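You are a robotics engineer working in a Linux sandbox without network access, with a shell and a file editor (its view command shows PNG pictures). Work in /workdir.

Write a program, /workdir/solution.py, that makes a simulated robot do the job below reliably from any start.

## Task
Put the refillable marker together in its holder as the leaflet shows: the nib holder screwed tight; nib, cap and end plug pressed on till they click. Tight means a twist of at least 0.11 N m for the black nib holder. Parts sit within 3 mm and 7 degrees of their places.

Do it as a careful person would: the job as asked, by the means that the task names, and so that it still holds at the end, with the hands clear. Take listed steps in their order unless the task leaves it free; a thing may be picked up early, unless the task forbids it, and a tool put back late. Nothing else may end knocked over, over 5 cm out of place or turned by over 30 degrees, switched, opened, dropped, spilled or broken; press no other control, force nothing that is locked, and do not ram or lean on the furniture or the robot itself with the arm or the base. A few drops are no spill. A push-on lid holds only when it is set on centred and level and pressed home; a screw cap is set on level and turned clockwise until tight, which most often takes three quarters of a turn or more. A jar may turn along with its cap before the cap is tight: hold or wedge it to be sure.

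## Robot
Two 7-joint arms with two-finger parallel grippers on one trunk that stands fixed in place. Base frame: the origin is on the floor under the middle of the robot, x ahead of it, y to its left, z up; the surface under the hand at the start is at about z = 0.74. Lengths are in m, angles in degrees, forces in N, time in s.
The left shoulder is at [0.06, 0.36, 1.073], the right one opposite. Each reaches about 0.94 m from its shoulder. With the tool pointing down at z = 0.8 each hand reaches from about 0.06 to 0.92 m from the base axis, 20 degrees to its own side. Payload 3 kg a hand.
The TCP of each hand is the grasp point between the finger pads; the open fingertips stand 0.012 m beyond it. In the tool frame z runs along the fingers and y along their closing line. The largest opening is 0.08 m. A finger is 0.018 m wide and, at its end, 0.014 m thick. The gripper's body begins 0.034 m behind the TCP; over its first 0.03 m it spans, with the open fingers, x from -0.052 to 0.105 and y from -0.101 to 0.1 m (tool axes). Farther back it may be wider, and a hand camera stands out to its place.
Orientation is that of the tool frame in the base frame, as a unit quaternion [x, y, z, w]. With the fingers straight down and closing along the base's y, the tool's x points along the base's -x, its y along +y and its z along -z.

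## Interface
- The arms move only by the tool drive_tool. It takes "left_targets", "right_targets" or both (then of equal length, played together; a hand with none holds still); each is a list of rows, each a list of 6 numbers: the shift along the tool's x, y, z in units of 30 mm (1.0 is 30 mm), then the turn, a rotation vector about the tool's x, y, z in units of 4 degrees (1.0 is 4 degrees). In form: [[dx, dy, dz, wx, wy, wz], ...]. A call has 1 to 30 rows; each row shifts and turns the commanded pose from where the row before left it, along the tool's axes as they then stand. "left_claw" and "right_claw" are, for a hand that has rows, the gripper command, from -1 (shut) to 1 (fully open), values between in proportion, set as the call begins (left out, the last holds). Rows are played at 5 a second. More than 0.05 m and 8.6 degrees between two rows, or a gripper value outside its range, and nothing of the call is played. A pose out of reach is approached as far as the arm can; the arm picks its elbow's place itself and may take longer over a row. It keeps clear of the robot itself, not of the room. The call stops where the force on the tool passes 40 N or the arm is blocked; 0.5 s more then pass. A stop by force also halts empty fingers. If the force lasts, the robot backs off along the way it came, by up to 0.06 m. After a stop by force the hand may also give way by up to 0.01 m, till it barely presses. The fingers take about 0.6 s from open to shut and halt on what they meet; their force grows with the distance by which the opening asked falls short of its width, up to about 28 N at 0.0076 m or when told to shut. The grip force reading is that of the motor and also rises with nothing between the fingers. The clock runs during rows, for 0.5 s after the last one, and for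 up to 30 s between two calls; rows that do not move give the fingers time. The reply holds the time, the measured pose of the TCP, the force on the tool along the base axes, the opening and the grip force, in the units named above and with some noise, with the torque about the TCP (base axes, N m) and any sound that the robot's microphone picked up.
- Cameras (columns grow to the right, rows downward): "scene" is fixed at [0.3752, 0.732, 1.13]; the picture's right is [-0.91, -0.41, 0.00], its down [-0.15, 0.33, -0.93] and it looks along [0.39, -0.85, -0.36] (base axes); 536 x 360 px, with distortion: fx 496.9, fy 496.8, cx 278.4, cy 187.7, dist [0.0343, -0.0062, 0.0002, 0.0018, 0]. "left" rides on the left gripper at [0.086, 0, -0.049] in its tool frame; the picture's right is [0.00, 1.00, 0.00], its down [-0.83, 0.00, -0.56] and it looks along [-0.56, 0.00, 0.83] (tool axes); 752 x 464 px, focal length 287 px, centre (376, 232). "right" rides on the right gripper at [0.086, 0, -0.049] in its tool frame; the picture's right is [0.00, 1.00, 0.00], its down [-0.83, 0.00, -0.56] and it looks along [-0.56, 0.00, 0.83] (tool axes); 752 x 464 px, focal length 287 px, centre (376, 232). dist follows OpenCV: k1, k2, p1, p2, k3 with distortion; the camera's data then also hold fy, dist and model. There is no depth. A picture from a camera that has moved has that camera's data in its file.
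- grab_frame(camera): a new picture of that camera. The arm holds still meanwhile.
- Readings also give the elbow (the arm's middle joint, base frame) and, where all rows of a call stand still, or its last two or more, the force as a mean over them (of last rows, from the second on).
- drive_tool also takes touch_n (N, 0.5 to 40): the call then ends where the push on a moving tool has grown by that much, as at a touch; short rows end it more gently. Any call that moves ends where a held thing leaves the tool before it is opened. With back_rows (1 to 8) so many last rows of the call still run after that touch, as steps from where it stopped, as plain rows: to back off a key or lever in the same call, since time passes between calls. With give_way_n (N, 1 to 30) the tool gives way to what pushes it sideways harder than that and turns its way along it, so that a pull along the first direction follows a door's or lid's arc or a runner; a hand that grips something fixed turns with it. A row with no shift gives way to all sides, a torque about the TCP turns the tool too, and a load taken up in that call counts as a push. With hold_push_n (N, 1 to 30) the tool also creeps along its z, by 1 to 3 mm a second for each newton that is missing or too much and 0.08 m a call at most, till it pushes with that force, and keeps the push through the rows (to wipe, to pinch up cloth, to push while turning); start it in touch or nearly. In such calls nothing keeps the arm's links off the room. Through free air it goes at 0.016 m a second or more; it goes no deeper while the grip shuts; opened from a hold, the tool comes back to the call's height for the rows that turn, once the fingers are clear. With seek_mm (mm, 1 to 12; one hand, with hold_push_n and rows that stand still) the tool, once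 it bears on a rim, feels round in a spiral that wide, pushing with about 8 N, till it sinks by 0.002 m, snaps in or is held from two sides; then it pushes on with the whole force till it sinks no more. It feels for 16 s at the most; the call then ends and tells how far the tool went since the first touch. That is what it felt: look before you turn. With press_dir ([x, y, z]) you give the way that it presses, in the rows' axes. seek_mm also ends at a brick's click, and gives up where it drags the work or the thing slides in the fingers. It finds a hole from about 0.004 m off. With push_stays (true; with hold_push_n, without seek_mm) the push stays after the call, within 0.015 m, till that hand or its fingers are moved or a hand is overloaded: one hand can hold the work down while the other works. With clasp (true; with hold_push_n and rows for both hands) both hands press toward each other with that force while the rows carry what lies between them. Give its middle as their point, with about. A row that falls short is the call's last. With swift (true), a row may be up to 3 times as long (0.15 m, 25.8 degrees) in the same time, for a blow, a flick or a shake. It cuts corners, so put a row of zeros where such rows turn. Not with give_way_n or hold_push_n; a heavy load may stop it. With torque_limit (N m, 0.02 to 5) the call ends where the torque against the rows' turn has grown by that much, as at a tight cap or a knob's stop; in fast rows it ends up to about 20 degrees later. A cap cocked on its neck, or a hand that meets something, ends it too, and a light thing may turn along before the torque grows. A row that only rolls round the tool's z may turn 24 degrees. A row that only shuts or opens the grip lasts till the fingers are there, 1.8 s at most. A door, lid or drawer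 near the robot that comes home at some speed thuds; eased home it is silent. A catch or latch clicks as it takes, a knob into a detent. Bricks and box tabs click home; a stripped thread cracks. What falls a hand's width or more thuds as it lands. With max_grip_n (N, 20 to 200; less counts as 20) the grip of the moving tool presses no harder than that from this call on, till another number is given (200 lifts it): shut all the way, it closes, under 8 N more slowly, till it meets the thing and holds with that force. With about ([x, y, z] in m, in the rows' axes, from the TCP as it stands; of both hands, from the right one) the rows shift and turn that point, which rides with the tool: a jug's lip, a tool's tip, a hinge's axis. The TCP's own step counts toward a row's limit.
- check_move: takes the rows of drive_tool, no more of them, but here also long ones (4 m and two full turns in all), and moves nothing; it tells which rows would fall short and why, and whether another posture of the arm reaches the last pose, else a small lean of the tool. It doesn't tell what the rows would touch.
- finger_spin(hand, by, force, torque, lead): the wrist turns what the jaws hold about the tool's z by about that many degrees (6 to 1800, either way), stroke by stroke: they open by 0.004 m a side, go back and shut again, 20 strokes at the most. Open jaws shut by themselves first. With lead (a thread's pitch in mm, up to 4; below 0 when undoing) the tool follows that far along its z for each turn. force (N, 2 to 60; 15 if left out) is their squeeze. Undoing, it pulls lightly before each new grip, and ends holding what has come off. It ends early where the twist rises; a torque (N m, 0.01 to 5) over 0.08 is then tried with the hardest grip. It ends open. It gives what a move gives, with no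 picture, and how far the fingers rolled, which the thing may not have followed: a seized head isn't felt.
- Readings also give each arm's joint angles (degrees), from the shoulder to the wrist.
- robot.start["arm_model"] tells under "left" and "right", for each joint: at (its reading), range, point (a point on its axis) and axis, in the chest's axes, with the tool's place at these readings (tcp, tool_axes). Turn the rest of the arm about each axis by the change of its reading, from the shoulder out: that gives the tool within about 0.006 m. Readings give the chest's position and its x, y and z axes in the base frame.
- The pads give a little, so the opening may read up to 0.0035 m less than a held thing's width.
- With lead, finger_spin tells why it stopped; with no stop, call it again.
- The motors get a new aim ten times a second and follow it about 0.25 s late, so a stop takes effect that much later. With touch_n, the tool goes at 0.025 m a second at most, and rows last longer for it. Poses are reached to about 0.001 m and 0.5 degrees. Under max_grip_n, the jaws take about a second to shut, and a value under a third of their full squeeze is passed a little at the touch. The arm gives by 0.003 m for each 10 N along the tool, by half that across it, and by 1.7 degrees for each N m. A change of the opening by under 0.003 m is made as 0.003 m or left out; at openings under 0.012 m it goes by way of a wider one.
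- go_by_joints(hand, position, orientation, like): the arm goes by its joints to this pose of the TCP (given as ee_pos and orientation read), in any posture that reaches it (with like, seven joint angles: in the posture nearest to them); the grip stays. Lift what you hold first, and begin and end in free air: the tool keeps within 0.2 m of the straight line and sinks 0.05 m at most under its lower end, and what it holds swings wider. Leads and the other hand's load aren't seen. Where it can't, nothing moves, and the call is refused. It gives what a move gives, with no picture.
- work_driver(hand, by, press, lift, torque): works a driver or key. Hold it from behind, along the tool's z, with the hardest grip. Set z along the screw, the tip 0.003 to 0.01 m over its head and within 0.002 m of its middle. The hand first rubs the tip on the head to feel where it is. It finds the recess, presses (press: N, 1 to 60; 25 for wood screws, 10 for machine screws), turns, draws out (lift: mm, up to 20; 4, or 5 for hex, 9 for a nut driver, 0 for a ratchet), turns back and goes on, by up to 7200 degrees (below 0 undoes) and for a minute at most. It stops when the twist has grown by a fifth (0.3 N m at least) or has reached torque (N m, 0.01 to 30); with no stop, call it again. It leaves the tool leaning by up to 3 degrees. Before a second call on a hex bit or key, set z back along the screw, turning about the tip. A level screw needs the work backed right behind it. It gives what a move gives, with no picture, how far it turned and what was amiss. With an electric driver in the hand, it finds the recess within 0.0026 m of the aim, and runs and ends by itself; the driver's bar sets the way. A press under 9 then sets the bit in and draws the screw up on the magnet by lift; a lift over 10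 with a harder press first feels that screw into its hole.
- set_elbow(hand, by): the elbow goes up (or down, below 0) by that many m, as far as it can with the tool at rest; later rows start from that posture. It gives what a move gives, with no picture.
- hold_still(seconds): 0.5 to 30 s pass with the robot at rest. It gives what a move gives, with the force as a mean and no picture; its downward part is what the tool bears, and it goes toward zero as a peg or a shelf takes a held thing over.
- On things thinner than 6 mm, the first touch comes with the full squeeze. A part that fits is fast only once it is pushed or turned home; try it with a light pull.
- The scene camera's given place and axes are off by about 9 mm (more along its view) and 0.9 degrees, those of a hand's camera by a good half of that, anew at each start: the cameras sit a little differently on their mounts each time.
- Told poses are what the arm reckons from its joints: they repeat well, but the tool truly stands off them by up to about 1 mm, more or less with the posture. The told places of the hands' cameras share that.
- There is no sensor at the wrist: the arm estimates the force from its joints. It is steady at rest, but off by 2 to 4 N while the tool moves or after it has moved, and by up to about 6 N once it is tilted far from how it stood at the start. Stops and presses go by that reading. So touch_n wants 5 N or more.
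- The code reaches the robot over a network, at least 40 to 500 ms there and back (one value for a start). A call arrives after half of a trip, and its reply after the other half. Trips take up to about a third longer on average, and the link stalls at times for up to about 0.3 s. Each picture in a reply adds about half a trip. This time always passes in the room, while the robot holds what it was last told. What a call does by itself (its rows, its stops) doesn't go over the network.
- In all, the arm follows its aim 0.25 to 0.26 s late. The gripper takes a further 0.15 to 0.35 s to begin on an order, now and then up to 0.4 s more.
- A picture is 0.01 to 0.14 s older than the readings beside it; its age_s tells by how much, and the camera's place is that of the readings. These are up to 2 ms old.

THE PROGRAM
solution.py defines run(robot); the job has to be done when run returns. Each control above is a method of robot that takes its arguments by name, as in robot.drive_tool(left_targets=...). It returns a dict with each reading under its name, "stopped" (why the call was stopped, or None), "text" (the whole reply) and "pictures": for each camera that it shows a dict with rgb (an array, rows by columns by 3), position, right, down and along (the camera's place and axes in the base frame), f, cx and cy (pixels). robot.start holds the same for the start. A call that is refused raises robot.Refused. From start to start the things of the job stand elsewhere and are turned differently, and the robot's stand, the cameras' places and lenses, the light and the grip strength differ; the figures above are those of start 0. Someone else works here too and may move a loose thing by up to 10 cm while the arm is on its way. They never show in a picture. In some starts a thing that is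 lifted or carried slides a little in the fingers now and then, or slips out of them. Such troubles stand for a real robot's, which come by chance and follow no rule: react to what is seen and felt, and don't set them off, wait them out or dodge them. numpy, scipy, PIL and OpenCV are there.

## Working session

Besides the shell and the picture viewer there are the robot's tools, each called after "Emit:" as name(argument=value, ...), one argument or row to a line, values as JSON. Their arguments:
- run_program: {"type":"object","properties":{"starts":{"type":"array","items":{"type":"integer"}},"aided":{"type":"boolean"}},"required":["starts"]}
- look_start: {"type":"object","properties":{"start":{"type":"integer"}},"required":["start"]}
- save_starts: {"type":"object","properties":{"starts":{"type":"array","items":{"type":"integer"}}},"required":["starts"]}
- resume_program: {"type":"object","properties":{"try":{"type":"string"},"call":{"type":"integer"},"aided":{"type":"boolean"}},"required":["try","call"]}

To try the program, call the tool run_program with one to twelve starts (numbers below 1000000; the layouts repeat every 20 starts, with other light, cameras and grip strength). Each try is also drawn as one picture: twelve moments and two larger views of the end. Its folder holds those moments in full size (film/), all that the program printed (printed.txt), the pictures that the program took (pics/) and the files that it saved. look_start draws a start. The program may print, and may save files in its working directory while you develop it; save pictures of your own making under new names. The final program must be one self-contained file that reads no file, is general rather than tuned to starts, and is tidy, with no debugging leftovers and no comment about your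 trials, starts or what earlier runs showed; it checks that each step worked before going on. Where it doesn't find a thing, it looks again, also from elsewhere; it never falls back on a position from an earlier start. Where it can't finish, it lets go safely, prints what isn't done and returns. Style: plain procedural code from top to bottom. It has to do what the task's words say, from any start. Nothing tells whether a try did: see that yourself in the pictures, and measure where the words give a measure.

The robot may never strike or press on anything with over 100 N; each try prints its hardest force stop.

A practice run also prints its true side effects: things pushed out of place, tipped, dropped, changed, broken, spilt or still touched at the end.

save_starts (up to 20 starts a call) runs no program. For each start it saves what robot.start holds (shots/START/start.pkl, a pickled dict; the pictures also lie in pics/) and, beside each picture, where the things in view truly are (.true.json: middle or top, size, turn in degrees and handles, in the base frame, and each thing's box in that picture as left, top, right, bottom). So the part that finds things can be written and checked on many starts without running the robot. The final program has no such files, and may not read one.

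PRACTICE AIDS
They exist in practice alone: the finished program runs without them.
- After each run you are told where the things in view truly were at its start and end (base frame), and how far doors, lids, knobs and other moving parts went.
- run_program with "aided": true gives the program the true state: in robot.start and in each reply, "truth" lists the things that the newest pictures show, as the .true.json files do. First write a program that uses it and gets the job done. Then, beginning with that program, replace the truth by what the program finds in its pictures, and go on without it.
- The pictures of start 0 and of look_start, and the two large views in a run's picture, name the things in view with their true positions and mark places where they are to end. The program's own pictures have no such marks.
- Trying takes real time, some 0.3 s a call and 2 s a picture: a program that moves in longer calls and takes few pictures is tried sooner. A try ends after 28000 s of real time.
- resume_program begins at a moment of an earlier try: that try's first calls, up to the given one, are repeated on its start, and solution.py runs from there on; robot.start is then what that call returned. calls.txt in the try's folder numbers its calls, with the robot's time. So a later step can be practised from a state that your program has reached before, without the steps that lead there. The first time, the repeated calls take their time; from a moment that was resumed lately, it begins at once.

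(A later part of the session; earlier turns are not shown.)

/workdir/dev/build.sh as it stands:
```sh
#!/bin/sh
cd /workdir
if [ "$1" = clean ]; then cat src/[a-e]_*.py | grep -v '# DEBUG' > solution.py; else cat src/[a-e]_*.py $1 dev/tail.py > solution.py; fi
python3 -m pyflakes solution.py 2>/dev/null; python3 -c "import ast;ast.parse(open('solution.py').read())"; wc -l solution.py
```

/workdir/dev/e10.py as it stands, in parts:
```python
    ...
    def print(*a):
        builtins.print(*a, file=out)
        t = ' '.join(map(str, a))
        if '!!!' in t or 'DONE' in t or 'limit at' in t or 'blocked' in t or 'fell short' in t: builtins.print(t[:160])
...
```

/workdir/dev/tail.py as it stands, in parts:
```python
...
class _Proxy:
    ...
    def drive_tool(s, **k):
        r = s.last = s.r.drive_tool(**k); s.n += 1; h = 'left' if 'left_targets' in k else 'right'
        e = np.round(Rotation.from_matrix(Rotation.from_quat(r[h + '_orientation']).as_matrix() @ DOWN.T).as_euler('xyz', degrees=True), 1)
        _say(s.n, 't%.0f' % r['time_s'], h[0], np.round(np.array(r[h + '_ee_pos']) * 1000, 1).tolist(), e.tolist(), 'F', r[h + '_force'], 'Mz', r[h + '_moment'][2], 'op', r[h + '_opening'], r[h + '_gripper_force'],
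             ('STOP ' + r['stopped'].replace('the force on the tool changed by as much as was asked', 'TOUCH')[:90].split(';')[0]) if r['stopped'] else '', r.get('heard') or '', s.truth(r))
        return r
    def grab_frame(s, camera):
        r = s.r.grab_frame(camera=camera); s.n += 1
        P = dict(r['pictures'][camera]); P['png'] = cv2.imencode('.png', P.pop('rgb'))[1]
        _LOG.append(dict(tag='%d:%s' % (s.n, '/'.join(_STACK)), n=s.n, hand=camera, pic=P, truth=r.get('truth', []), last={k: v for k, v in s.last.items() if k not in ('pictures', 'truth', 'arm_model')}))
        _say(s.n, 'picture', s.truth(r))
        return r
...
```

Emit:
run_program(
  starts=[300,301,302,303,305,306,308,317],
)

```text
start 300: the program ran to its end; ended at 452 s after 277 calls; force stops 0; side effects: none; picture: runs/017_start300/film.png
truly, at the start (base frame, m): steel marker holder middle [0.698, 0.084, 0.764], turned -163.0 degrees; marker barrel middle [0.734, 0.302, 0.797], turned -111.0 degrees; teal ink cartridge middle [0.706, 0.231, 0.799], turned -111.0 degrees; teal collar middle [0.647, 0.295, 0.754], turned -111.0 degrees; black nib holder middle [0.729, -0.082, 0.766], turned -90.0 degrees; felt nib middle [0.649, -0.082, 0.764], turned -90.0 degrees; white marker cap middle [0.729, -0.158, 0.775], turned -90.0 degrees; teal end plug middle [0.649, -0.158, 0.754], turned -90.0 degrees; barrel tray middle [0.683, 0.281, 0.753], turned -111.0 degrees; nib tray middle [0.689, -0.12, 0.75], turned -90.0 degrees
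truly, at the end (base frame, m): steel marker holder middle [0.698, 0.083, 0.764], turned -162.0 degrees; marker barrel middle [0.671, 0.171, 0.768], turned 36.0 degrees; teal ink cartridge middle [0.665, 0.183, 0.767], turned 29.0 degrees; teal collar middle [0.655, 0.204, 0.764], turned 30.0 degrees; black nib holder middle [0.644, 0.226, 0.762], turned 23.0 degrees; felt nib middle [0.633, 0.247, 0.76], turned 20.0 degrees; white marker cap middle [0.633, 0.248, 0.76], turned 22.0 degrees; teal end plug middle [0.649, -0.158, 0.754], turned -90.0 degrees; barrel tray middle [0.683, 0.281, 0.753], turned -111.0 degrees; nib tray middle [0.689, -0.12, 0.75], turned -90.0 degrees
Stopped: the cap is not home. Not fitted: cap, end plug

start 301: the program ran to its end; ended at 413 s after 304 calls; force stops 0; side effects: none; picture: runs/017_start301/film.png
truly, at the start (base frame, m): steel marker holder middle [0.585, 0.016, 0.764], turned -17.0 degrees; marker barrel middle [0.67, 0.244, 0.797], turned -88.0 degrees; teal ink cartridge middle [0.673, 0.168, 0.799], turned -88.0 degrees; teal collar middle [0.594, 0.203, 0.754], turned -88.0 degrees; black nib holder middle [0.679, -0.132, 0.766], turned -90.0 degrees; felt nib middle [0.599, -0.132, 0.764], turned -90.0 degrees; white marker cap middle [0.679, -0.208, 0.775], turned -90.0 degrees; teal end plug middle [0.599, -0.208, 0.754], turned -90.0 degrees; barrel tray middle [0.632, 0.205, 0.753], turned -88.0 degrees; nib tray middle [0.639, -0.17, 0.75], turned -90.0 degrees; marker leaflet middle [0.906, -0.048, 0.873], turned -94.0 degrees
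truly, at the end (base frame, m): steel marker holder middle [0.585, 0.016, 0.764], turned -17.0 degrees; marker barrel middle [0.584, 0.016, 0.814], turned -77.0 degrees; teal ink cartridge middle [0.585, 0.016, 0.828], turned -111.0 degrees; teal collar middle [0.584, 0.016, 0.851], turned -113.0 degrees; black nib holder middle [0.584, 0.016, 0.876], turned -67.0 degrees; felt nib middle [0.584, 0.016, 0.9], turned -53.0 degrees; white marker cap middle [0.584, 0.016, 0.901], turned -65.0 degrees; teal end plug middle [0.584, 0.016, 0.933], turned -64.0 degrees; barrel tray middle [0.632, 0.204, 0.753], turned -88.0 degrees; nib tray middle [0.639, -0.17, 0.75], turned -90.0 degrees
The marker is put together.

start 302: the program ran to its end; ended at 492 s after 326 calls; force stops 1, the hardest at 45 N; side effects: none; picture: runs/017_start302/film.png
truly, at the start (base frame, m): steel marker holder middle [0.586, 0.071, 0.764], turned -36.0 degrees; marker barrel middle [0.681, 0.31, 0.797], turned -100.0 degrees; teal ink cartridge middle [0.667, 0.236, 0.799], turned -100.0 degrees; teal collar middle [0.598, 0.287, 0.754], turned -100.0 degrees; black nib holder middle [0.679, -0.082, 0.766], turned -90.0 degrees; felt nib middle [0.599, -0.082, 0.764], turned -90.0 degrees; white marker cap middle [0.679, -0.158, 0.775], turned -90.0 degrees; teal end plug middle [0.599, -0.158, 0.754], turned -90.0 degrees; nib tray middle [0.639, -0.12, 0.75], turned -90.0 degrees; barrel tray middle [0.635, 0.28, 0.753], turned -100.0 degrees; marker leaflet middle [0.893, 0.096, 0.873], turned -92.0 degrees
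truly, at the end (base frame, m): steel marker holder middle [0.586, 0.071, 0.764], turned -36.0 degrees; marker barrel middle [0.586, 0.071, 0.814], turned -157.0 degrees; teal ink cartridge middle [0.586, 0.071, 0.828], turned -121.0 degrees; teal collar middle [0.586, 0.071, 0.851], turned -132.0 degrees; black nib holder middle [0.586, 0.071, 0.876], turned -64.0 degrees; felt nib middle [0.586, 0.071, 0.9], turned -49.0 degrees; white marker cap middle [0.586, 0.071, 0.901], turned -60.0 degrees; teal end plug middle [0.586, 0.071, 0.933], turned -60.0 degrees; barrel tray middle [0.635, 0.28, 0.753], turned -100.0 degrees; nib tray middle [0.639, -0.12, 0.75], turned -90.0 degrees
The marker is put together.

start 303: the program ran to its end; ended at 434 s after 311 calls; force stops 0; side effects: none; picture: runs/017_start303/film.png
truly, at the start (base frame, m): steel marker holder middle [0.649, 0.019, 0.764], turned 89.0 degrees; marker barrel middle [0.686, 0.262, 0.797], turned -104.0 degrees; teal ink cartridge middle [0.667, 0.188, 0.799], turned -104.0 degrees; teal collar middle [0.601, 0.244, 0.754], turned -104.0 degrees; black nib holder middle [0.687, -0.164, 0.766], turned -95.0 degrees; felt nib middle [0.607, -0.156, 0.764], turned -95.0 degrees; white marker cap middle [0.68, -0.24, 0.775], turned -95.0 degrees; teal end plug middle [0.6, -0.232, 0.754], turned -95.0 degrees; nib tray middle [0.643, -0.198, 0.75], turned -95.0 degrees; barrel tray middle [0.638, 0.235, 0.753], turned -104.0 degrees; marker leaflet middle [0.868, 0.139, 0.873], turned -88.0 degrees
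truly, at the end (base frame, m): steel marker holder middle [0.649, 0.019, 0.764], turned 89.0 degrees; marker barrel middle [0.649, 0.019, 0.814], turned -152.0 degrees; teal ink cartridge middle [0.648, 0.019, 0.828], turned -127.0 degrees; teal collar middle [0.649, 0.019, 0.851], turned -128.0 degrees; black nib holder middle [0.649, 0.019, 0.876], turned -80.0 degrees; felt nib middle [0.649, 0.019, 0.9], turned -63.0 degrees; white marker cap middle [0.649, 0.019, 0.901], turned -72.0 degrees; teal end plug middle [0.649, 0.019, 0.933], turned -72.0 degrees; barrel tray middle [0.638, 0.235, 0.753], turned -104.0 degrees; nib tray middle [0.644, -0.198, 0.75], turned -95.0 degrees
The marker is put together.

start 305: the program ran to its end; ended at 615 s after 346 calls; force stops 0; side effects: none; picture: runs/017_start305/film.png
truly, at the start (base frame, m): steel marker holder middle [0.782, -0.037, 0.764], turned -101.0 degrees; marker barrel middle [0.763, 0.224, 0.797], turned -69.0 degrees; teal ink cartridge middle [0.79, 0.153, 0.799], turned -69.0 degrees; teal collar middle [0.704, 0.161, 0.754], turned -69.0 degrees; black nib holder middle [0.779, -0.182, 0.766], turned -90.0 degrees; felt nib middle [0.699, -0.182, 0.764], turned -90.0 degrees; white marker cap middle [0.779, -0.258, 0.775], turned -90.0 degrees; teal end plug middle [0.699, -0.258, 0.754], turned -90.0 degrees; barrel tray middle [0.739, 0.174, 0.753], turned -69.0 degrees; nib tray middle [0.739, -0.22, 0.75], turned -90.0 degrees
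truly, at the end (base frame, m): steel marker holder middle [0.782, -0.037, 0.764], turned -101.0 degrees; marker barrel middle [0.782, -0.037, 0.814], turned -101.0 degrees; teal ink cartridge middle [0.782, -0.037, 0.828], turned -86.0 degrees; teal collar middle [0.782, -0.037, 0.851], turned -92.0 degrees; black nib holder middle [0.782, -0.037, 0.876], turned -84.0 degrees; felt nib middle [0.782, -0.037, 0.9], turned -64.0 degrees; white marker cap middle [0.782, -0.037, 0.901], turned -65.0 degrees; teal end plug middle [0.782, -0.037, 0.933], turned -66.0 degrees; nib tray middle [0.739, -0.22, 0.75], turned -90.0 degrees; barrel tray middle [0.739, 0.174, 0.753], turned -69.0 degrees
The marker is put together.

start 306: the program ran to its end; ended at 458 s after 326 calls; force stops 0; side effects: none; picture: runs/017_start306/film.png
truly, at the start (base frame, m): steel marker holder middle [0.649, 0.071, 0.764], turned 63.0 degrees; marker barrel middle [0.676, 0.32, 0.797], turned -89.0 degrees; teal ink cartridge middle [0.678, 0.244, 0.799], turned -89.0 degrees; teal collar middle [0.599, 0.281, 0.754], turned -89.0 degrees; black nib holder middle [0.679, -0.082, 0.766], turned -90.0 degrees; felt nib middle [0.599, -0.082, 0.764], turned -90.0 degrees; white marker cap middle [0.679, -0.158, 0.775], turned -90.0 degrees; teal end plug middle [0.599, -0.158, 0.754], turned -90.0 degrees; nib tray middle [0.639, -0.12, 0.75], turned -90.0 degrees; barrel tray middle [0.637, 0.281, 0.753], turned -89.0 degrees
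truly, at the end (base frame, m): steel marker holder middle [0.649, 0.071, 0.764], turned 63.0 degrees; marker barrel middle [0.649, 0.071, 0.814], turned -58.0 degrees; teal ink cartridge middle [0.649, 0.071, 0.828], turned -107.0 degrees; teal collar middle [0.648, 0.071, 0.851], turned -121.0 degrees; black nib holder middle [0.649, 0.071, 0.876], turned -69.0 degrees; felt nib middle [0.649, 0.071, 0.9], turned -53.0 degrees; white marker cap middle [0.649, 0.071, 0.901], turned -64.0 degrees; teal end plug middle [0.649, 0.071, 0.933], turned -64.0 degrees; barrel tray middle [0.637, 0.282, 0.753], turned -89.0 degrees; nib tray middle [0.639, -0.12, 0.75], turned -90.0 degrees
The marker is put together.

start 308: the program ran to its end; ended at 515 s after 359 calls; force stops 0; side effects: none; picture: runs/017_start308/film.png
truly, at the start (base frame, m): steel marker holder middle [0.794, 0.029, 0.764], turned 73.0 degrees; marker barrel middle [0.77, 0.265, 0.797], turned -88.0 degrees; teal ink cartridge middle [0.773, 0.189, 0.799], turned -88.0 degrees; teal collar middle [0.693, 0.223, 0.754], turned -87.0 degrees; black nib holder middle [0.779, -0.132, 0.766], turned -90.0 degrees; felt nib middle [0.699, -0.132, 0.764], turned -90.0 degrees; white marker cap middle [0.779, -0.208, 0.775], turned -90.0 degrees; teal end plug middle [0.699, -0.208, 0.754], turned -90.0 degrees; barrel tray middle [0.731, 0.225, 0.753], turned -88.0 degrees; nib tray middle [0.739, -0.17, 0.75], turned -90.0 degrees
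truly, at the end (base frame, m): steel marker holder middle [0.794, 0.029, 0.764], turned 73.0 degrees; marker barrel middle [0.794, 0.029, 0.814], turned -108.0 degrees; teal ink cartridge middle [0.794, 0.03, 0.828], turned -103.0 degrees; teal collar middle [0.794, 0.029, 0.851], turned -103.0 degrees; black nib holder middle [0.794, 0.029, 0.876], turned -58.0 degrees; felt nib middle [0.794, 0.029, 0.9], turned -72.0 degrees; white marker cap middle [0.794, 0.029, 0.901], turned -73.0 degrees; teal end plug middle [0.794, 0.029, 0.933], turned -72.0 degrees; barrel tray middle [0.731, 0.225, 0.753], turned -88.0 degrees; nib tray middle [0.739, -0.17, 0.75], turned -90.0 degrees
The marker is put together.

start 317: the program ran to its end; ended at 547 s after 400 calls; force stops 0; side effects: none; picture: runs/017_start317/film.png
truly, at the start (base frame, m): steel marker holder middle [0.742, 0.141, 0.764], turned 15.0 degrees; marker barrel middle [0.727, 0.371, 0.797], turned -98.0 degrees; teal ink cartridge middle [0.717, 0.295, 0.799], turned -98.0 degrees; teal collar middle [0.645, 0.343, 0.754], turned -98.0 degrees; black nib holder middle [0.732, -0.029, 0.766], turned -96.0 degrees; felt nib middle [0.653, -0.021, 0.764], turned -96.0 degrees; white marker cap middle [0.725, -0.105, 0.775], turned -96.0 degrees; teal end plug middle [0.645, -0.096, 0.754], turned -96.0 degrees; barrel tray middle [0.682, 0.338, 0.753], turned -98.0 degrees; nib tray middle [0.689, -0.063, 0.75], turned -96.0 degrees; marker leaflet middle [0.95, 0.111, 0.873], turned -88.0 degrees
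truly, at the end (base frame, m): steel marker holder middle [0.742, 0.141, 0.764], turned 15.0 degrees; marker barrel middle [0.741, 0.141, 0.814], turned -165.0 degrees; teal ink cartridge middle [0.742, 0.141, 0.828], turned -116.0 degrees; teal collar middle [0.742, 0.141, 0.851], turned -120.0 degrees; black nib holder middle [0.741, 0.141, 0.876], turned -54.0 degrees; felt nib middle [0.741, 0.141, 0.9], turned -68.0 degrees; white marker cap middle [0.741, 0.141, 0.901], turned -67.0 degrees; teal end plug middle [0.741, 0.141, 0.933], turned -69.0 degrees; barrel tray middle [0.682, 0.339, 0.753], turned -98.0 degrees; nib tray middle [0.689, -0.063, 0.75], turned -96.0 degrees
The marker is put together.
```

View /workdir/runs/017_start300/film.png

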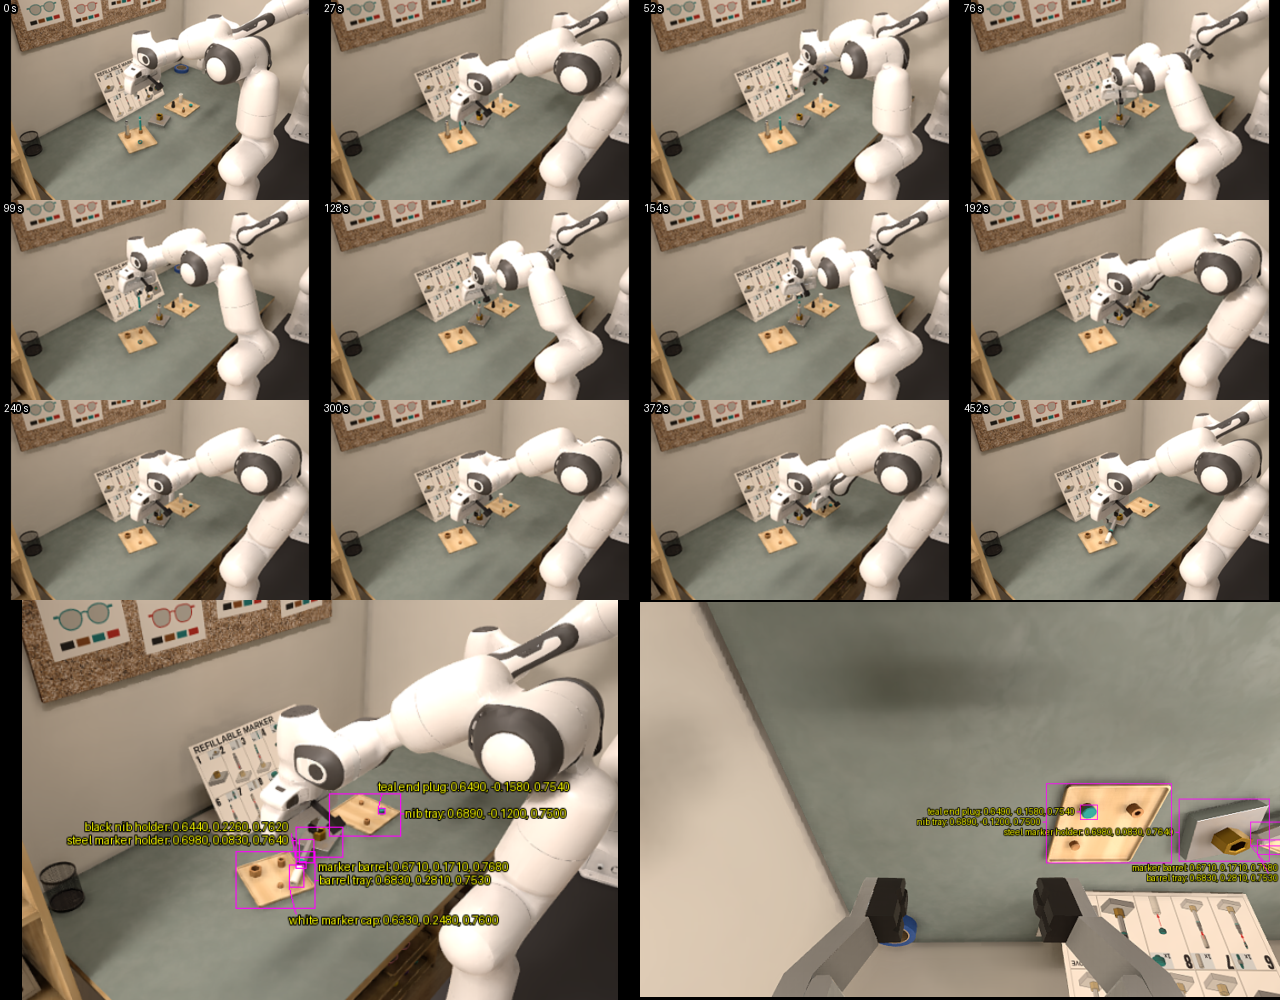

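```bash
cd /workdir/runs/017_start300 && ls . pics | tail -30 && tail -50 calls.txt | cut -c1-260
```

```text
255_right.json
255_right.png
257_right.json
257_right.png
262_right.json
262_right.png
266_right.json
266_right.png
268_right.json
268_right.png
279_right.json
279_right.png
284_right.json
284_right.png
286_right.json
286_right.png
289_right.json
289_right.png
294_right.json
294_right.png
296_right.json
296_right.png
314_right.json
314_right.png
315_right.json
315_right.png
316_right.json
316_right.png
317_right.json
317_right.png
228 380.6 s drive_tool
229 380.8 s grab_frame
230 384.0 s drive_tool
231 385.0 s drive_tool
232 385.9 s drive_tool
233 386.9 s drive_tool
234 387.9 s drive_tool
235 388.8 s drive_tool
236 389.8 s drive_tool
237 392.1 s drive_tool
238 393.2 s drive_tool
239 393.5 s grab_frame
240 395.7 s drive_tool
241 396.6 s drive_tool
242 399.2 s drive_tool
243 400.9 s drive_tool
244 401.2 s grab_frame
245 404.6 s drive_tool
246 404.9 s grab_frame
247 406.9 s drive_tool
248 408.4 s drive_tool
249 408.7 s grab_frame
250 410.9 s drive_tool
251 413.5 s drive_tool
252 414.4 s drive_tool
253 414.7 s grab_frame
254 416.5 s drive_tool
255 416.8 s grab_frame
256 418.5 s drive_tool
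257 419.5 s drive_tool
258 420.5 s drive_tool
259 421.4 s drive_tool
260 422.4 s drive_tool
261 423.4 s drive_tool
262 426.9 s drive_tool
263 427.8 s drive_tool
264 428.8 s drive_tool
265 429.7 s drive_tool
266 430.7 s drive_tool
267 431.7 s drive_tool
268 432.6 s drive_tool
269 433.6 s drive_tool
270 435.4 s drive_tool
271 436.6 s drive_tool
272 436.8 s grab_frame
273 439.3 s grab_frame
274 441.8 s grab_frame
275 444.3 s grab_frame
276 447.6 s drive_tool
277 451.7 s drive_tool
```

```bash
cd /workdir/runs/017_start300 && python3 -c "
from PIL import Image
ims=[Image.open(f'pics/{n}_right.png') for n in (286,289,294,296,314,317)]
W=Image.new('RGB',(752*2,464*3))
for i,im in enumerate(ims): W.paste(im,((i%2)*752,(i//2)*464))
W.save('/workdir/dev/o.png')"; cd /workdir; dev/build.sh
```

```text
966 solution.py
```

View /workdir/dev/o.png

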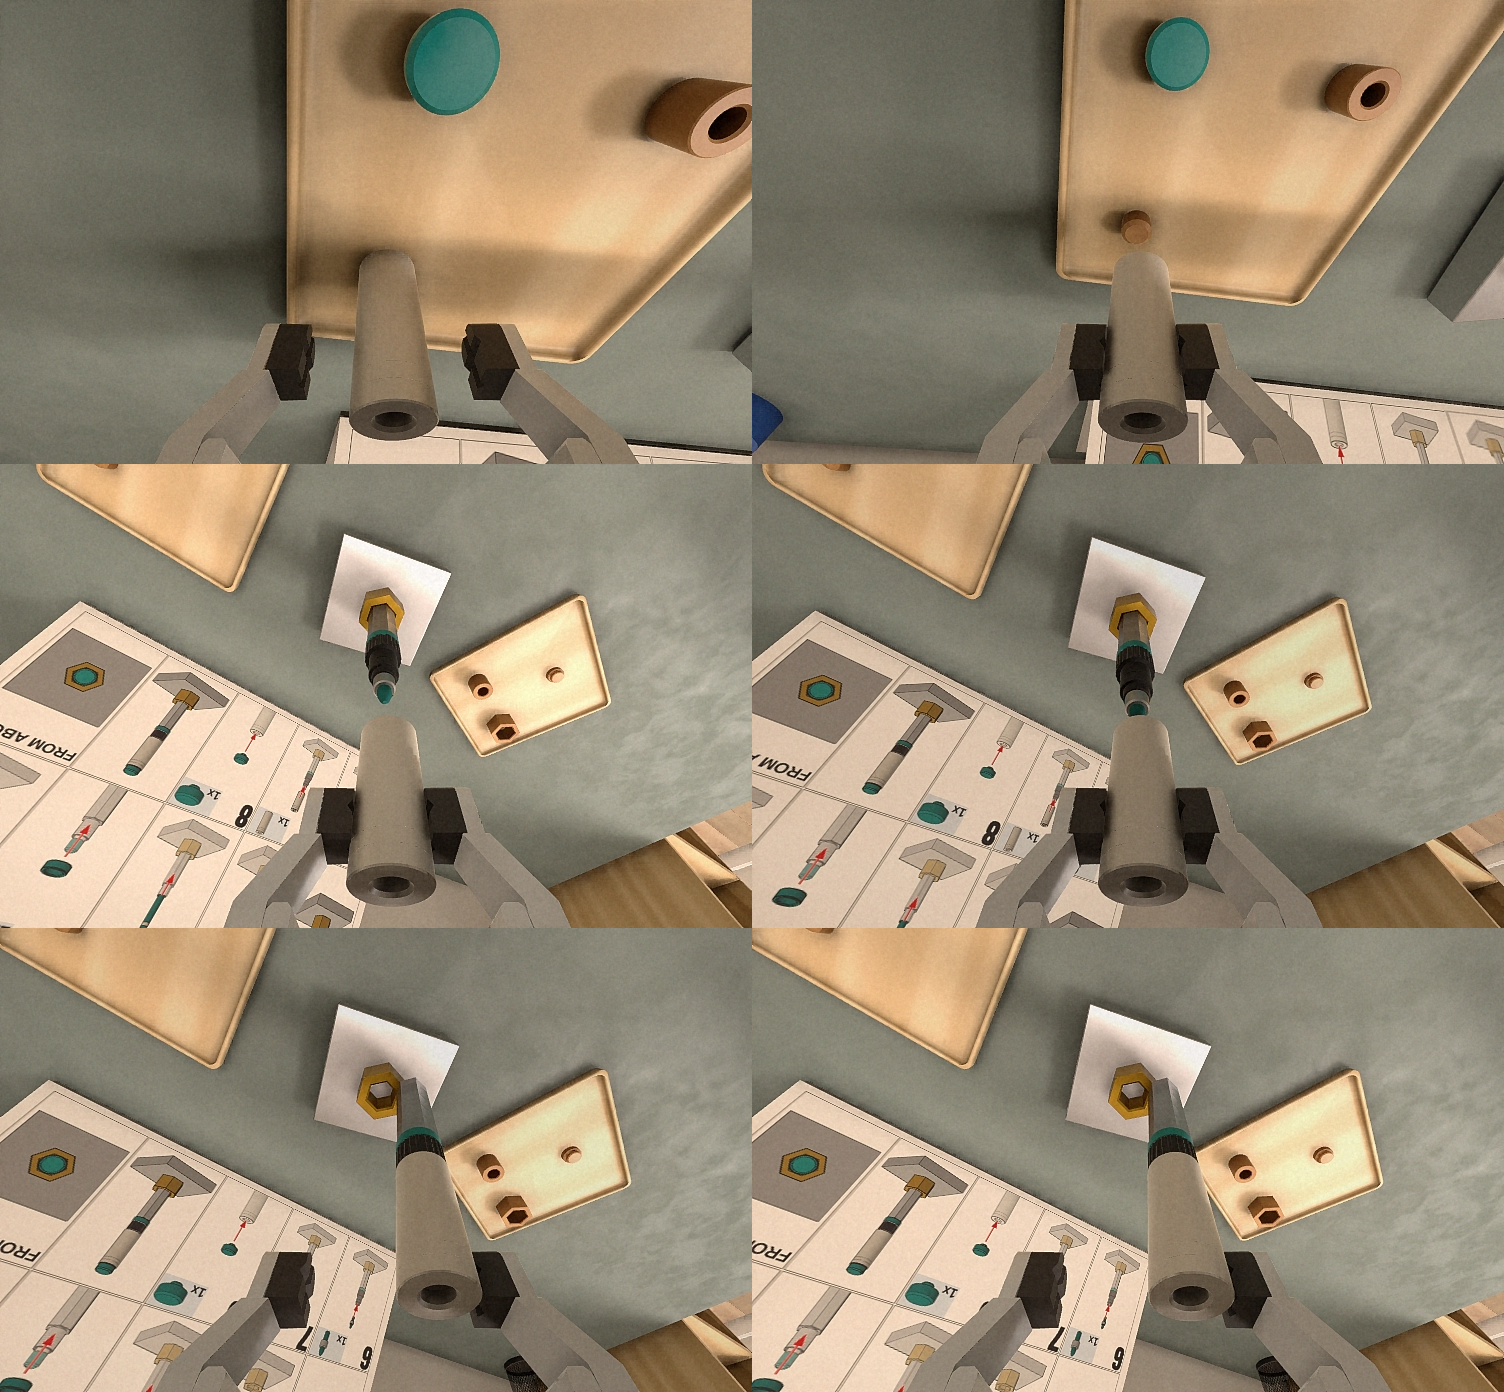

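Emit:
run_program(
  starts=[300],
  aided=true,
)

```text
start 300: the program ran to its end; ended at 491 s after 311 calls; force stops 0; side effects: none; picture: runs/018_start300/film.png
truly, at the start (base frame, m): steel marker holder middle [0.698, 0.084, 0.764], turned -163.0 degrees; marker barrel middle [0.734, 0.302, 0.797], turned -111.0 degrees; teal ink cartridge middle [0.706, 0.231, 0.799], turned -111.0 degrees; teal collar middle [0.647, 0.295, 0.754], turned -111.0 degrees; black nib holder middle [0.729, -0.082, 0.766], turned -90.0 degrees; felt nib middle [0.649, -0.082, 0.764], turned -90.0 degrees; white marker cap middle [0.729, -0.158, 0.775], turned -90.0 degrees; teal end plug middle [0.649, -0.158, 0.754], turned -90.0 degrees; barrel tray middle [0.683, 0.281, 0.753], turned -111.0 degrees; nib tray middle [0.689, -0.12, 0.75], turned -90.0 degrees
truly, at the end (base frame, m): steel marker holder middle [0.698, 0.084, 0.764], turned -163.0 degrees; marker barrel middle [0.698, 0.084, 0.814], turned -164.0 degrees; teal ink cartridge middle [0.698, 0.083, 0.828], turned -126.0 degrees; teal collar middle [0.698, 0.084, 0.851], turned -134.0 degrees; black nib holder middle [0.698, 0.084, 0.876], turned -73.0 degrees; felt nib middle [0.698, 0.084, 0.9], turned -55.0 degrees; white marker cap middle [0.698, 0.084, 0.901], turned -64.0 degrees; teal end plug middle [0.698, 0.084, 0.933], turned -65.0 degrees; barrel tray middle [0.683, 0.281, 0.753], turned -111.0 degrees; nib tray middle [0.689, -0.12, 0.75], turned -90.0 degrees
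The marker is put together.
{}
```

```bash
cd /workdir && ls runs/017_start300 runs/017_start300/film && cat runs/017_start300/printed.txt; for n in 294 296 314; do cat runs/017_start300/pics/${n}_right.json | tr -d '\n ' | cut -c1-400; echo; done; grep -n "fit_part r white\|fit_part r cap" -A45 runs/018_start300/full.txt | tail -32 | cut -c1-200
```

```text
runs/017_start300:
calls.txt
film
film.png
pics
printed.txt
solution.py

runs/017_start300/film:
00_0s.png
01_27s.png
02_52s.png
03_76s.png
04_99s.png
05_128s.png
06_154s.png
07_192s.png
08_240s.png
09_300s.png
10_372s.png
11_452s.png
Stopped: the cap is not home. Not fitted: cap, end plug
{"position":[0.6281,0.0347,1.0349],"right":[-0.5776,0.8163,-0.0051],"down":[0.6737,0.4802,0.5617],"along":[0.4611,0.321,-0.8273],"f":287.1,"cx":376.0,"cy":232.0,"age_s":0.027}

{"position":[0.6281,0.034,1.0183],"right":[-0.5702,0.8215,0.0037],"down":[0.6809,0.47,0.5617],"along":[0.4597,0.3228,-0.8273],"f":287.1,"cx":376.0,"cy":232.0,"age_s":0.032}

{"position":[0.6284,0.034,1.0016],"right":[-0.5729,0.8196,0.0],"down":[0.6804,0.4756,0.5576],"along":[0.457,0.3195,-0.8301],"f":287.1,"cx":376.0,"cy":232.0,"age_s":0.042}

502-    263 t423 r [729.1, -157.9, 789.4] [-0.1, -0.1, 9.8] F [-0.2, 0.0, 2.8] Mz 0.0 op 0.0238 44.4   
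503-    264 t425 r [728.3, -158.4, 829.0] [-0.1, -0.1, 9.8] F [0.6, -0.3, -1.3] Mz 0.15 op 0.0238 44.0    {cap 728 -159 785 t0}
504-    > check_grip r
505-      265 picture 
506-      > locate_along v cap [728.5, -158.7, 784.6] [-0.0, 0.0, 10.0] -0.0300 0.0080
507-      < locate_along [728.8, -158.5, 784.8] [-0.1, 0.1, 10.0] [(0.85, 0), (0.84, 0.2), (0.84, 0.2)]
508-  > line_up r .. [0.0, 0.0]
509-    266 t427 r [727.6, -158.3, 985.7] [-0.2, 0.0, 9.8] F [0.6, -0.1, -1.4] Mz -0.13 op 0.0238 43.8    {cap 728 -159 942 t0}
510-    267 t430 r [698.5, 82.4, 987.4] [-0.1, -0.4, 34.7] F [0.2, -1.1, 0.7] Mz -0.11 op 0.0238 43.8    {cap 699 82 943 t1}
511-    268 t431 r [698.2, 83.9, 986.7] [-0.2, -0.2, 34.7] F [-0.5, -0.4, 0.5] Mz -0.13 op 0.0238 43.7    {cap 698 84 942 t0}
512-    > check_grip r
513-      269 picture 
514-      > locate_along v cap [698.5, 83.8, 942.2] [-0.1, 0.2, 35.0] -0.0300 0.0080
515-      < locate_along [698.5, 83.7, 942.2] [-0.2, 0.2, 35.0] [(0.8, 0), (0.81, -0.0), (0.81, -0.0)]
516-    > spot r holder
517-    < spot [698.3, 83.6, 740.1] [0.0, 0.0, 17.0] [(0.89, 0.72), (0.88, 0.72)]
518-    270 t433 r [698.5, 82.9, 969.7] [0.4, 0.4, 35.2] F [0.7, -0.9, 0.2] Mz -0.05 op 0.0238 44.0    {cap 698 83 925 t1}
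519-    > check_grip r
520-      271 picture  {cap 698 83 924 t1}
521-      > locate_along v cap [697.5, 82.9, 924.6] [-0.2, 1.2, 35.5] -0.0300 0.0080
522-      < locate_along [697.4, 82.8, 924.5] [-0.2, 1.1, 35.5] [(0.82, 0), (0.82, -0.1), (0.82, -0.1)]
523-    > spot r holder
524-    < spot [698.1, 83.5, 740.1] [0.0, 0.0, 17.0] [(0.88, 0.72), (0.88, 0.72)]
525-    > settle r [698.1, 83.3, 969.3] ..
526-      272 t435 r [698.0, 83.2, 969.1] [-0.1, -0.1, 34.6] F [-0.2, -0.8, -0.7] Mz -0.02 op 0.0238 43.7    {cap 698 83 925 t0}
527-  > lower_in r cap ..
528-    273 t438 r [697.7, 83.3, 916.4] [-0.1, -0.1, 34.7] F [-0.9, -0.3, 2.1] Mz 0.02 op 0.0238 43.8 STOP stopped in row 12 (right hand): TOUCH   {barrel 698 83 762 t0} {NH 698 83 855 t0} {nib 698 83
529-    > press r [698.0, 83.2, 915.3] 7
530-      274 t440 r [697.9, 83.4, 916.3] [-0.1, -0.1, 34.7] F [-1.0, -0.4, 4.7] Mz 0.01 op 0.0238 43.8    {barrel 698 84 762 t0} {NH 698 84 855 t0} {nib 698 84 882 t0}
531-      275 t440 r [698.4, 83.4, 916.4] [-0.1, -0.2, 34.7] F [-2.2, 0.1, 7.8] Mz 0.04 op 0.0238 43.9    {barrel 698 83 762 t0} {collar 699 84 847 t0} {NH 699 83 855 t0} {nib 699 83 882 t0} {cap 699 
532-    > press r [698.0, 83.2, 915.3] 30
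533-      276 t441 r [698.1, 83.4, 916.3] [-0.1, -0.4, 34.7] F [-1.1, 0.0, 10.5] Mz -0.01 op 0.0238 44.2    {collar 698 84 847 t0} {NH 698 83 855 t0} {nib 698 83 882 t0} {cap 698 83 872 t0}
```

```bash
cd /workdir && sed -n 532,560p runs/018_start300/full.txt | cut -c1-170; sed -n 276,290p runs/018_start300/calls.txt; cat > solution.py <<'E'
import numpy as np
def run(robot):
    s = robot.start
    print(s['text'][:900])
    for t in s.get('truth', []):
        if 'tray' not in t['name']: print(t['name'], t['centre'], t['foot_top_z'], t['tilt'])
E
```

```text
    > press r [698.0, 83.2, 915.3] 30
      276 t441 r [698.1, 83.4, 916.3] [-0.1, -0.4, 34.7] F [-1.1, 0.0, 10.5] Mz -0.01 op 0.0238 44.2    {collar 698 84 847 t0} {NH 698 83 855 t0} {nib 698 83 882 t0} {cap
      277 t442 r [698.2, 83.6, 916.2] [-0.1, -0.4, 34.7] F [-1.2, -0.1, 13.0] Mz -0.01 op 0.0238 43.7    {barrel 698 84 762 t0} {NH 698 84 855 t0} {nib 699 84 882 t0} {ca
      278 t443 r [698.5, 84.1, 916.0] [-0.1, -0.4, 34.7] F [-1.6, -0.3, 15.8] Mz -0.01 op 0.0238 43.9    {cartridge 698 84 774 t0} {collar 699 84 847 t0} {NH 699 84 855 t
      279 t444 r [697.8, 83.0, 915.3] [0.1, -0.4, 34.7] F [-1.2, 0.8, 17.7] Mz -0.02 op 0.0238 44.0  snap  {barrel 698 83 762 t0} {cartridge 698 83 774 t0} {collar 698 83
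  < lower_in True 
  > let_go r
    280 t445 r [697.7, 82.7, 915.4] [0.1, -0.4, 34.7] F [0.4, 2.1, 5.4] Mz 0.0 op 0.0238 44.2    {nib 698 82 882 t0}
    281 t447 r [697.5, 82.9, 915.4] [0.1, -0.4, 34.7] F [0.4, 0.7, 1.0] Mz -0.03 op 0.0517 0.1    {collar 698 84 847 t0} {nib 698 83 883 t0}
    282 t448 r [697.4, 81.5, 952.9] [0.1, -0.0, 34.7] F [-0.3, -0.5, -0.8] Mz -0.05 op 0.0517 0.1   
  > standing_proud r cap ..
    283 picture 
    > spot r holder
    < spot [697.9, 83.4, 740.1] [0.0, 0.0, 17.0] [(0.9, 0.72), (0.9, 0.72)]
    > locate_along v cap [697.9, 83.4, 871.1] [0.0, 0.0, 17.0] 0 0.0460 ..
    < locate_along [697.7, 83.3, 871.1] [-0.0, -0.1, 17.0] [(0.85, 0), (0.85, -0.1), (0.61, 1.9)]
  < standing_proud -0.0000 
> fit_part r end plug ..
  > pick_up r end plug ..
    284 t451 r [697.4, 81.7, 952.2] [0.0, 0.1, 34.7] F [-0.2, -0.5, -0.6] Mz -0.1 op 0.0517 0.1   
    > choose_grip r end plug ..
    < choose_grip (0.1745, 0.0000) 
    285 t452 r [696.6, 81.9, 970.4] [0.1, 0.1, 34.7] F [0.8, -0.3, -0.2] Mz 0.09 op 0.0517 0.0   
    286 t455 r [649.5, -157.9, 971.9] [-0.1, -0.2, 9.8] F [0.6, 2.0, -0.4] Mz -0.14 op 0.0517 0.1   
    287 t457 r [649.9, -159.2, 825.7] [-0.1, 0.0, 10.2] F [0.1, 0.8, -0.1] Mz -0.07 op 0.0517 0.0   
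    288 picture 
    > spot r end plug
    < spot [648.4, -158.4, 747.1] [-0.0, -0.0, 0.0] [(0.8, 1.0), (0.51, 0.85)]
    289 t460 r [648.5, -157.7, 766.4] [-0.1, 0.0, 10.1] F [-0.3, 0.3, 2.0] Mz 0.19 op 0.0517 0.0   
276 441.4 s drive_tool
277 442.4 s drive_tool
278 443.3 s drive_tool
279 444.3 s drive_tool
280 445.2 s drive_tool
281 447.0 s drive_tool
282 448.2 s drive_tool
283 448.5 s grab_frame
284 451.4 s drive_tool
285 452.3 s drive_tool
286 454.9 s drive_tool
287 456.8 s drive_tool
288 457.1 s grab_frame
289 460.5 s drive_tool
290 460.7 s grab_frame
```

Emit:
resume_program(
  try="runs/017_start300",
  call=269,
  aided=true,
)

```text
start 300: the program ran to its end; ended at 434 s after 0 calls; force stops 0; side effects: pen cap is still touched; picture: runs/019_start300/film.png
truly, at the start (base frame, m): steel marker holder middle [0.698, 0.084, 0.764], turned -163.0 degrees; marker barrel middle [0.734, 0.302, 0.797], turned -111.0 degrees; teal ink cartridge middle [0.706, 0.231, 0.799], turned -111.0 degrees; teal collar middle [0.647, 0.295, 0.754], turned -111.0 degrees; black nib holder middle [0.729, -0.082, 0.766], turned -90.0 degrees; felt nib middle [0.649, -0.082, 0.764], turned -90.0 degrees; white marker cap middle [0.729, -0.158, 0.775], turned -90.0 degrees; teal end plug middle [0.649, -0.158, 0.754], turned -90.0 degrees; barrel tray middle [0.683, 0.281, 0.753], turned -111.0 degrees; nib tray middle [0.689, -0.12, 0.75], turned -90.0 degrees
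truly, at the end (base frame, m): steel marker holder middle [0.698, 0.084, 0.764], turned -163.0 degrees; marker barrel middle [0.698, 0.083, 0.815], turned -164.0 degrees; teal ink cartridge middle [0.698, 0.084, 0.828], turned -125.0 degrees; teal collar middle [0.698, 0.083, 0.851], turned -135.0 degrees; black nib holder middle [0.698, 0.083, 0.876], turned -73.0 degrees; felt nib middle [0.698, 0.082, 0.9], turned -55.0 degrees; white marker cap middle [0.698, 0.082, 0.901], turned -65.0 degrees; teal end plug middle [0.649, -0.158, 0.754], turned -90.0 degrees; barrel tray middle [0.683, 0.281, 0.753], turned -111.0 degrees; nib tray middle [0.689, -0.12, 0.75], turned -90.0 degrees; marker leaflet middle [0.973, 0.043, 0.873], turned -92.0 degrees
time_s: 433.6
left_ee_pos: [0.4995, 0.3594, 1.0213]
left_orientation: [0.0, 1.0, 0.0, -0.001]
left_force: [1.7, 0.7, -0.3]
left_moment: [-0.08, 0.06, 0.06]
left_opening: 0.0524
left_gripper_force: 0.0
left_joint angles: [0.7, -14.9, -0.6, 142.9, -0.1, 52.1, 0.2]
left_elbow: [0.0581, 0.361, 1.4]
right_ee_pos: [0.6988, 0.0829, 0.9154]
right_orientation: [-0.298, 0.954, -0.004, 0.0]
right_force: [1.0, -1.7, 6.6]
right_moment: [-0.43, -0.21, -0.05]
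right_opening: 0.0235
right_gripper_force: 43.3
right_joint angles: [27.7, 54.3, 12.3, 58.8, -11.3, 68.0, 4.6]
right_elbow: [0.321, -0.203, 1.192]
right joints allow a turn about the tool's z of: [120.0, -220.0]
chest position: [-0.0002, -0.0, 1.0729]
chest axes: [[1.0, 0.0, 0.0], [0.0, 1.0, 0.0], [0.0, 0.0, 1.0]]
steel marker holder [0.698, 0.084, 0.764] [0.74, 0.788] 0
marker barrel [0.698, 0.083, 0.815] [0.762, 0.867] 1
teal ink cartridge [0.698, 0.084, 0.828] [0.774, 0.882] 1
teal collar [0.698, 0.083, 0.851] [0.847, 0.855] 1
black nib holder [0.698, 0.083, 0.876] [0.855, 0.897] 1
felt nib [0.698, 0.082, 0.9] [0.882, 0.917] 1
white marker cap [0.698, 0.082, 0.901] [0.871, 0.931] 1
teal end plug [0.649, -0.158, 0.754] [0.747, 0.761] 0
marker leaflet [0.973, 0.043, 0.873] [0.74, 1.005] 0
```

Emit:
resume_program(
  try="runs/017_start300",
  call=270,
  aided=true,
)

```text
start 300: the program ran to its end; ended at 436 s after 0 calls; force stops 0; side effects: pen cap is still touched; picture: runs/020_start300/film.png
truly, at the start (base frame, m): steel marker holder middle [0.698, 0.084, 0.764], turned -163.0 degrees; marker barrel middle [0.734, 0.302, 0.797], turned -111.0 degrees; teal ink cartridge middle [0.706, 0.231, 0.799], turned -111.0 degrees; teal collar middle [0.647, 0.295, 0.754], turned -111.0 degrees; black nib holder middle [0.729, -0.082, 0.766], turned -90.0 degrees; felt nib middle [0.649, -0.082, 0.764], turned -90.0 degrees; white marker cap middle [0.729, -0.158, 0.775], turned -90.0 degrees; teal end plug middle [0.649, -0.158, 0.754], turned -90.0 degrees; barrel tray middle [0.683, 0.281, 0.753], turned -111.0 degrees; nib tray middle [0.689, -0.12, 0.75], turned -90.0 degrees
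truly, at the end (base frame, m): steel marker holder middle [0.698, 0.083, 0.765], turned -163.0 degrees; marker barrel middle [0.7, 0.08, 0.816], turned -163.0 degrees; teal collar middle [0.701, 0.077, 0.853], turned -134.0 degrees; black nib holder middle [0.702, 0.076, 0.877], turned -73.0 degrees; white marker cap middle [0.703, 0.074, 0.902], turned -65.0 degrees; teal end plug middle [0.649, -0.158, 0.754], turned -90.0 degrees; barrel tray middle [0.683, 0.281, 0.753], turned -111.0 degrees; nib tray middle [0.689, -0.12, 0.75], turned -90.0 degrees; marker leaflet middle [0.973, 0.043, 0.873], turned -92.0 degrees
time_s: 435.4
left_ee_pos: [0.4993, 0.3595, 1.0214]
left_orientation: [0.0, 1.0, 0.0, -0.001]
left_force: [1.7, 0.2, 0.4]
left_mean force: [1.62, 0.44, 0.07]
left_moment: [-0.04, 0.08, 0.04]
left_opening: 0.0524
left_gripper_force: 0.0
left_joint angles: [0.7, -14.9, -0.6, 142.9, -0.1, 52.1, 0.2]
left_elbow: [0.0581, 0.361, 1.4]
right_ee_pos: [0.6961, 0.0854, 0.9159]
right_orientation: [-0.301, 0.954, -0.004, -0.001]
right_force: [-4.1, 2.4, 1.7]
right_mean force: [-2.45, 1.43, 2.0]
right_moment: [-0.04, -0.13, 0.04]
right_opening: 0.0517
right_gripper_force: 0.1
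right_joint angles: [27.9, 54.2, 12.4, 58.9, -11.3, 68.2, 4.6]
right_elbow: [0.3202, -0.2021, 1.192]
right joints allow a turn about the tool's z of: [120.0, -220.0]
chest position: [-0.0003, 0.0001, 1.0729]
chest axes: [[1.0, 0.0, 0.0001], [0.0, 1.0, -0.0001], [-0.0001, 0.0001, 1.0]]
steel marker holder [0.698, 0.083, 0.765] [0.74, 0.791] 2
marker barrel [0.7, 0.08, 0.816] [0.763, 0.87] 4
teal collar [0.701, 0.077, 0.853] [0.847, 0.858] 4
black nib holder [0.702, 0.076, 0.877] [0.855, 0.9] 4
white marker cap [0.703, 0.074, 0.902] [0.872, 0.933] 5
teal end plug [0.649, -0.158, 0.754] [0.747, 0.761] 0
marker leaflet [0.973, 0.043, 0.873] [0.74, 1.005] 0
```

```bash
cd /workdir && cat > solution.py <<'E'
import numpy as np
from PIL import Image
def show(tag, s):
    t = {x['name']: x for x in s.get('truth', [])}
    c = t.get('white marker cap')
    print(tag, s['right_ee_pos'], s['right_force'], s['right_moment'], s['right_opening'], s['right_gripper_force'], s.get('stopped'), s.get('heard'), c and (c['centre'], c['tilt']))
def run(robot):
    show('start', robot.start)
    r = robot.grab_frame(camera='right'); Image.fromarray(r['pictures']['right']['rgb']).save('a.png')
    Z = [[0] * 6]
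    show('wait', robot.drive_tool(right_targets=Z * 5))
    show('shut', robot.drive_tool(right_targets=Z, right_claw=-1))
    r = robot.grab_frame(camera='right'); Image.fromarray(r['pictures']['right']['rgb']).save('b.png')
    show('open', robot.drive_tool(right_targets=Z, right_claw=0.032 / 0.04 - 1))
    show('wait', robot.drive_tool(right_targets=Z * 5))
    show('roll', robot.drive_tool(right_targets=[[0, 0, 0, 0, 0, 2]] * 2))
    show('open', robot.drive_tool(right_targets=Z, right_claw=0.052 / 0.04 - 1))
    r = robot.grab_frame(camera='right'); Image.fromarray(r['pictures']['right']['rgb']).save('c.png')
E
```

```text
(no output)
```

Emit:
resume_program(
  try="runs/017_start300",
  call=270,
  aided=true,
)

```text
start 300: the program ran to its end; ended at 446 s after 9 calls; force stops 0; side effects: none; picture: runs/021_start300/film.png
truly, at the start (base frame, m): steel marker holder middle [0.698, 0.084, 0.764], turned -163.0 degrees; marker barrel middle [0.734, 0.302, 0.797], turned -111.0 degrees; teal ink cartridge middle [0.706, 0.231, 0.799], turned -111.0 degrees; teal collar middle [0.647, 0.295, 0.754], turned -111.0 degrees; black nib holder middle [0.729, -0.082, 0.766], turned -90.0 degrees; felt nib middle [0.649, -0.082, 0.764], turned -90.0 degrees; white marker cap middle [0.729, -0.158, 0.775], turned -90.0 degrees; teal end plug middle [0.649, -0.158, 0.754], turned -90.0 degrees; barrel tray middle [0.683, 0.281, 0.753], turned -111.0 degrees; nib tray middle [0.689, -0.12, 0.75], turned -90.0 degrees
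truly, at the end (base frame, m): steel marker holder middle [0.698, 0.084, 0.764], turned -163.0 degrees; marker barrel middle [0.698, 0.083, 0.814], turned -163.0 degrees; teal collar middle [0.698, 0.083, 0.851], turned -134.0 degrees; black nib holder middle [0.698, 0.083, 0.876], turned -73.0 degrees; white marker cap middle [0.698, 0.083, 0.901], turned -65.0 degrees; teal end plug middle [0.649, -0.158, 0.754], turned -90.0 degrees; barrel tray middle [0.683, 0.281, 0.753], turned -111.0 degrees; nib tray middle [0.689, -0.12, 0.75], turned -90.0 degrees; marker leaflet middle [0.973, 0.043, 0.873], turned -92.0 degrees
start [0.6961, 0.0854, 0.9159] [-4.1, 2.4, 1.7] [-0.04, -0.13, 0.04] 0.0517 0.1 None None ([0.703, 0.074, 0.902], 5)
wait [0.6964, 0.0854, 0.9159] [-3.6, 2.5, 1.8] [-0.04, -0.19, 0.02] 0.0517 0.0 None None ([0.704, 0.074, 0.902], 5)
shut [0.6986, 0.0829, 0.9151] [-1.2, 0.4, 1.8] [0.07, -0.26, -0.1] 0.0238 43.6 None None ([0.698, 0.082, 0.901], 1)
open [0.6986, 0.0829, 0.9151] [-0.8, 0.1, 1.3] [0.02, -0.32, -0.09] 0.0316 0.1 None None ([0.698, 0.083, 0.901], 0)
wait [0.6986, 0.0829, 0.9151] [-0.8, 0.2, 1.2] [0.02, -0.33, -0.09] 0.0316 0.2 None None ([0.698, 0.083, 0.901], 0)
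roll [0.6979, 0.0837, 0.9119] [0.3, -0.1, 1.5] [0.11, 0.01, 0.0] 0.0316 0.0 None None ([0.698, 0.083, 0.901], 0)
open [0.6976, 0.084, 0.9119] [0.4, 0.1, 1.3] [0.1, 0.02, -0.01] 0.0517 0.0 None None ([0.698, 0.083, 0.901], 0)
```

```bash
cd /workdir/runs/021_start300 && python3 -c "
from PIL import Image
ims=[Image.open(f'{n}.png').crop((226,200,526,464)).resize((600,528),Image.LANCZOS) for n in 'abc']
W=Image.new('RGB',(1800,528))
for i,im in enumerate(ims): W.paste(im,(i*600,0))
W.save('/workdir/dev/o.png')"
```

```text
(no output)
```

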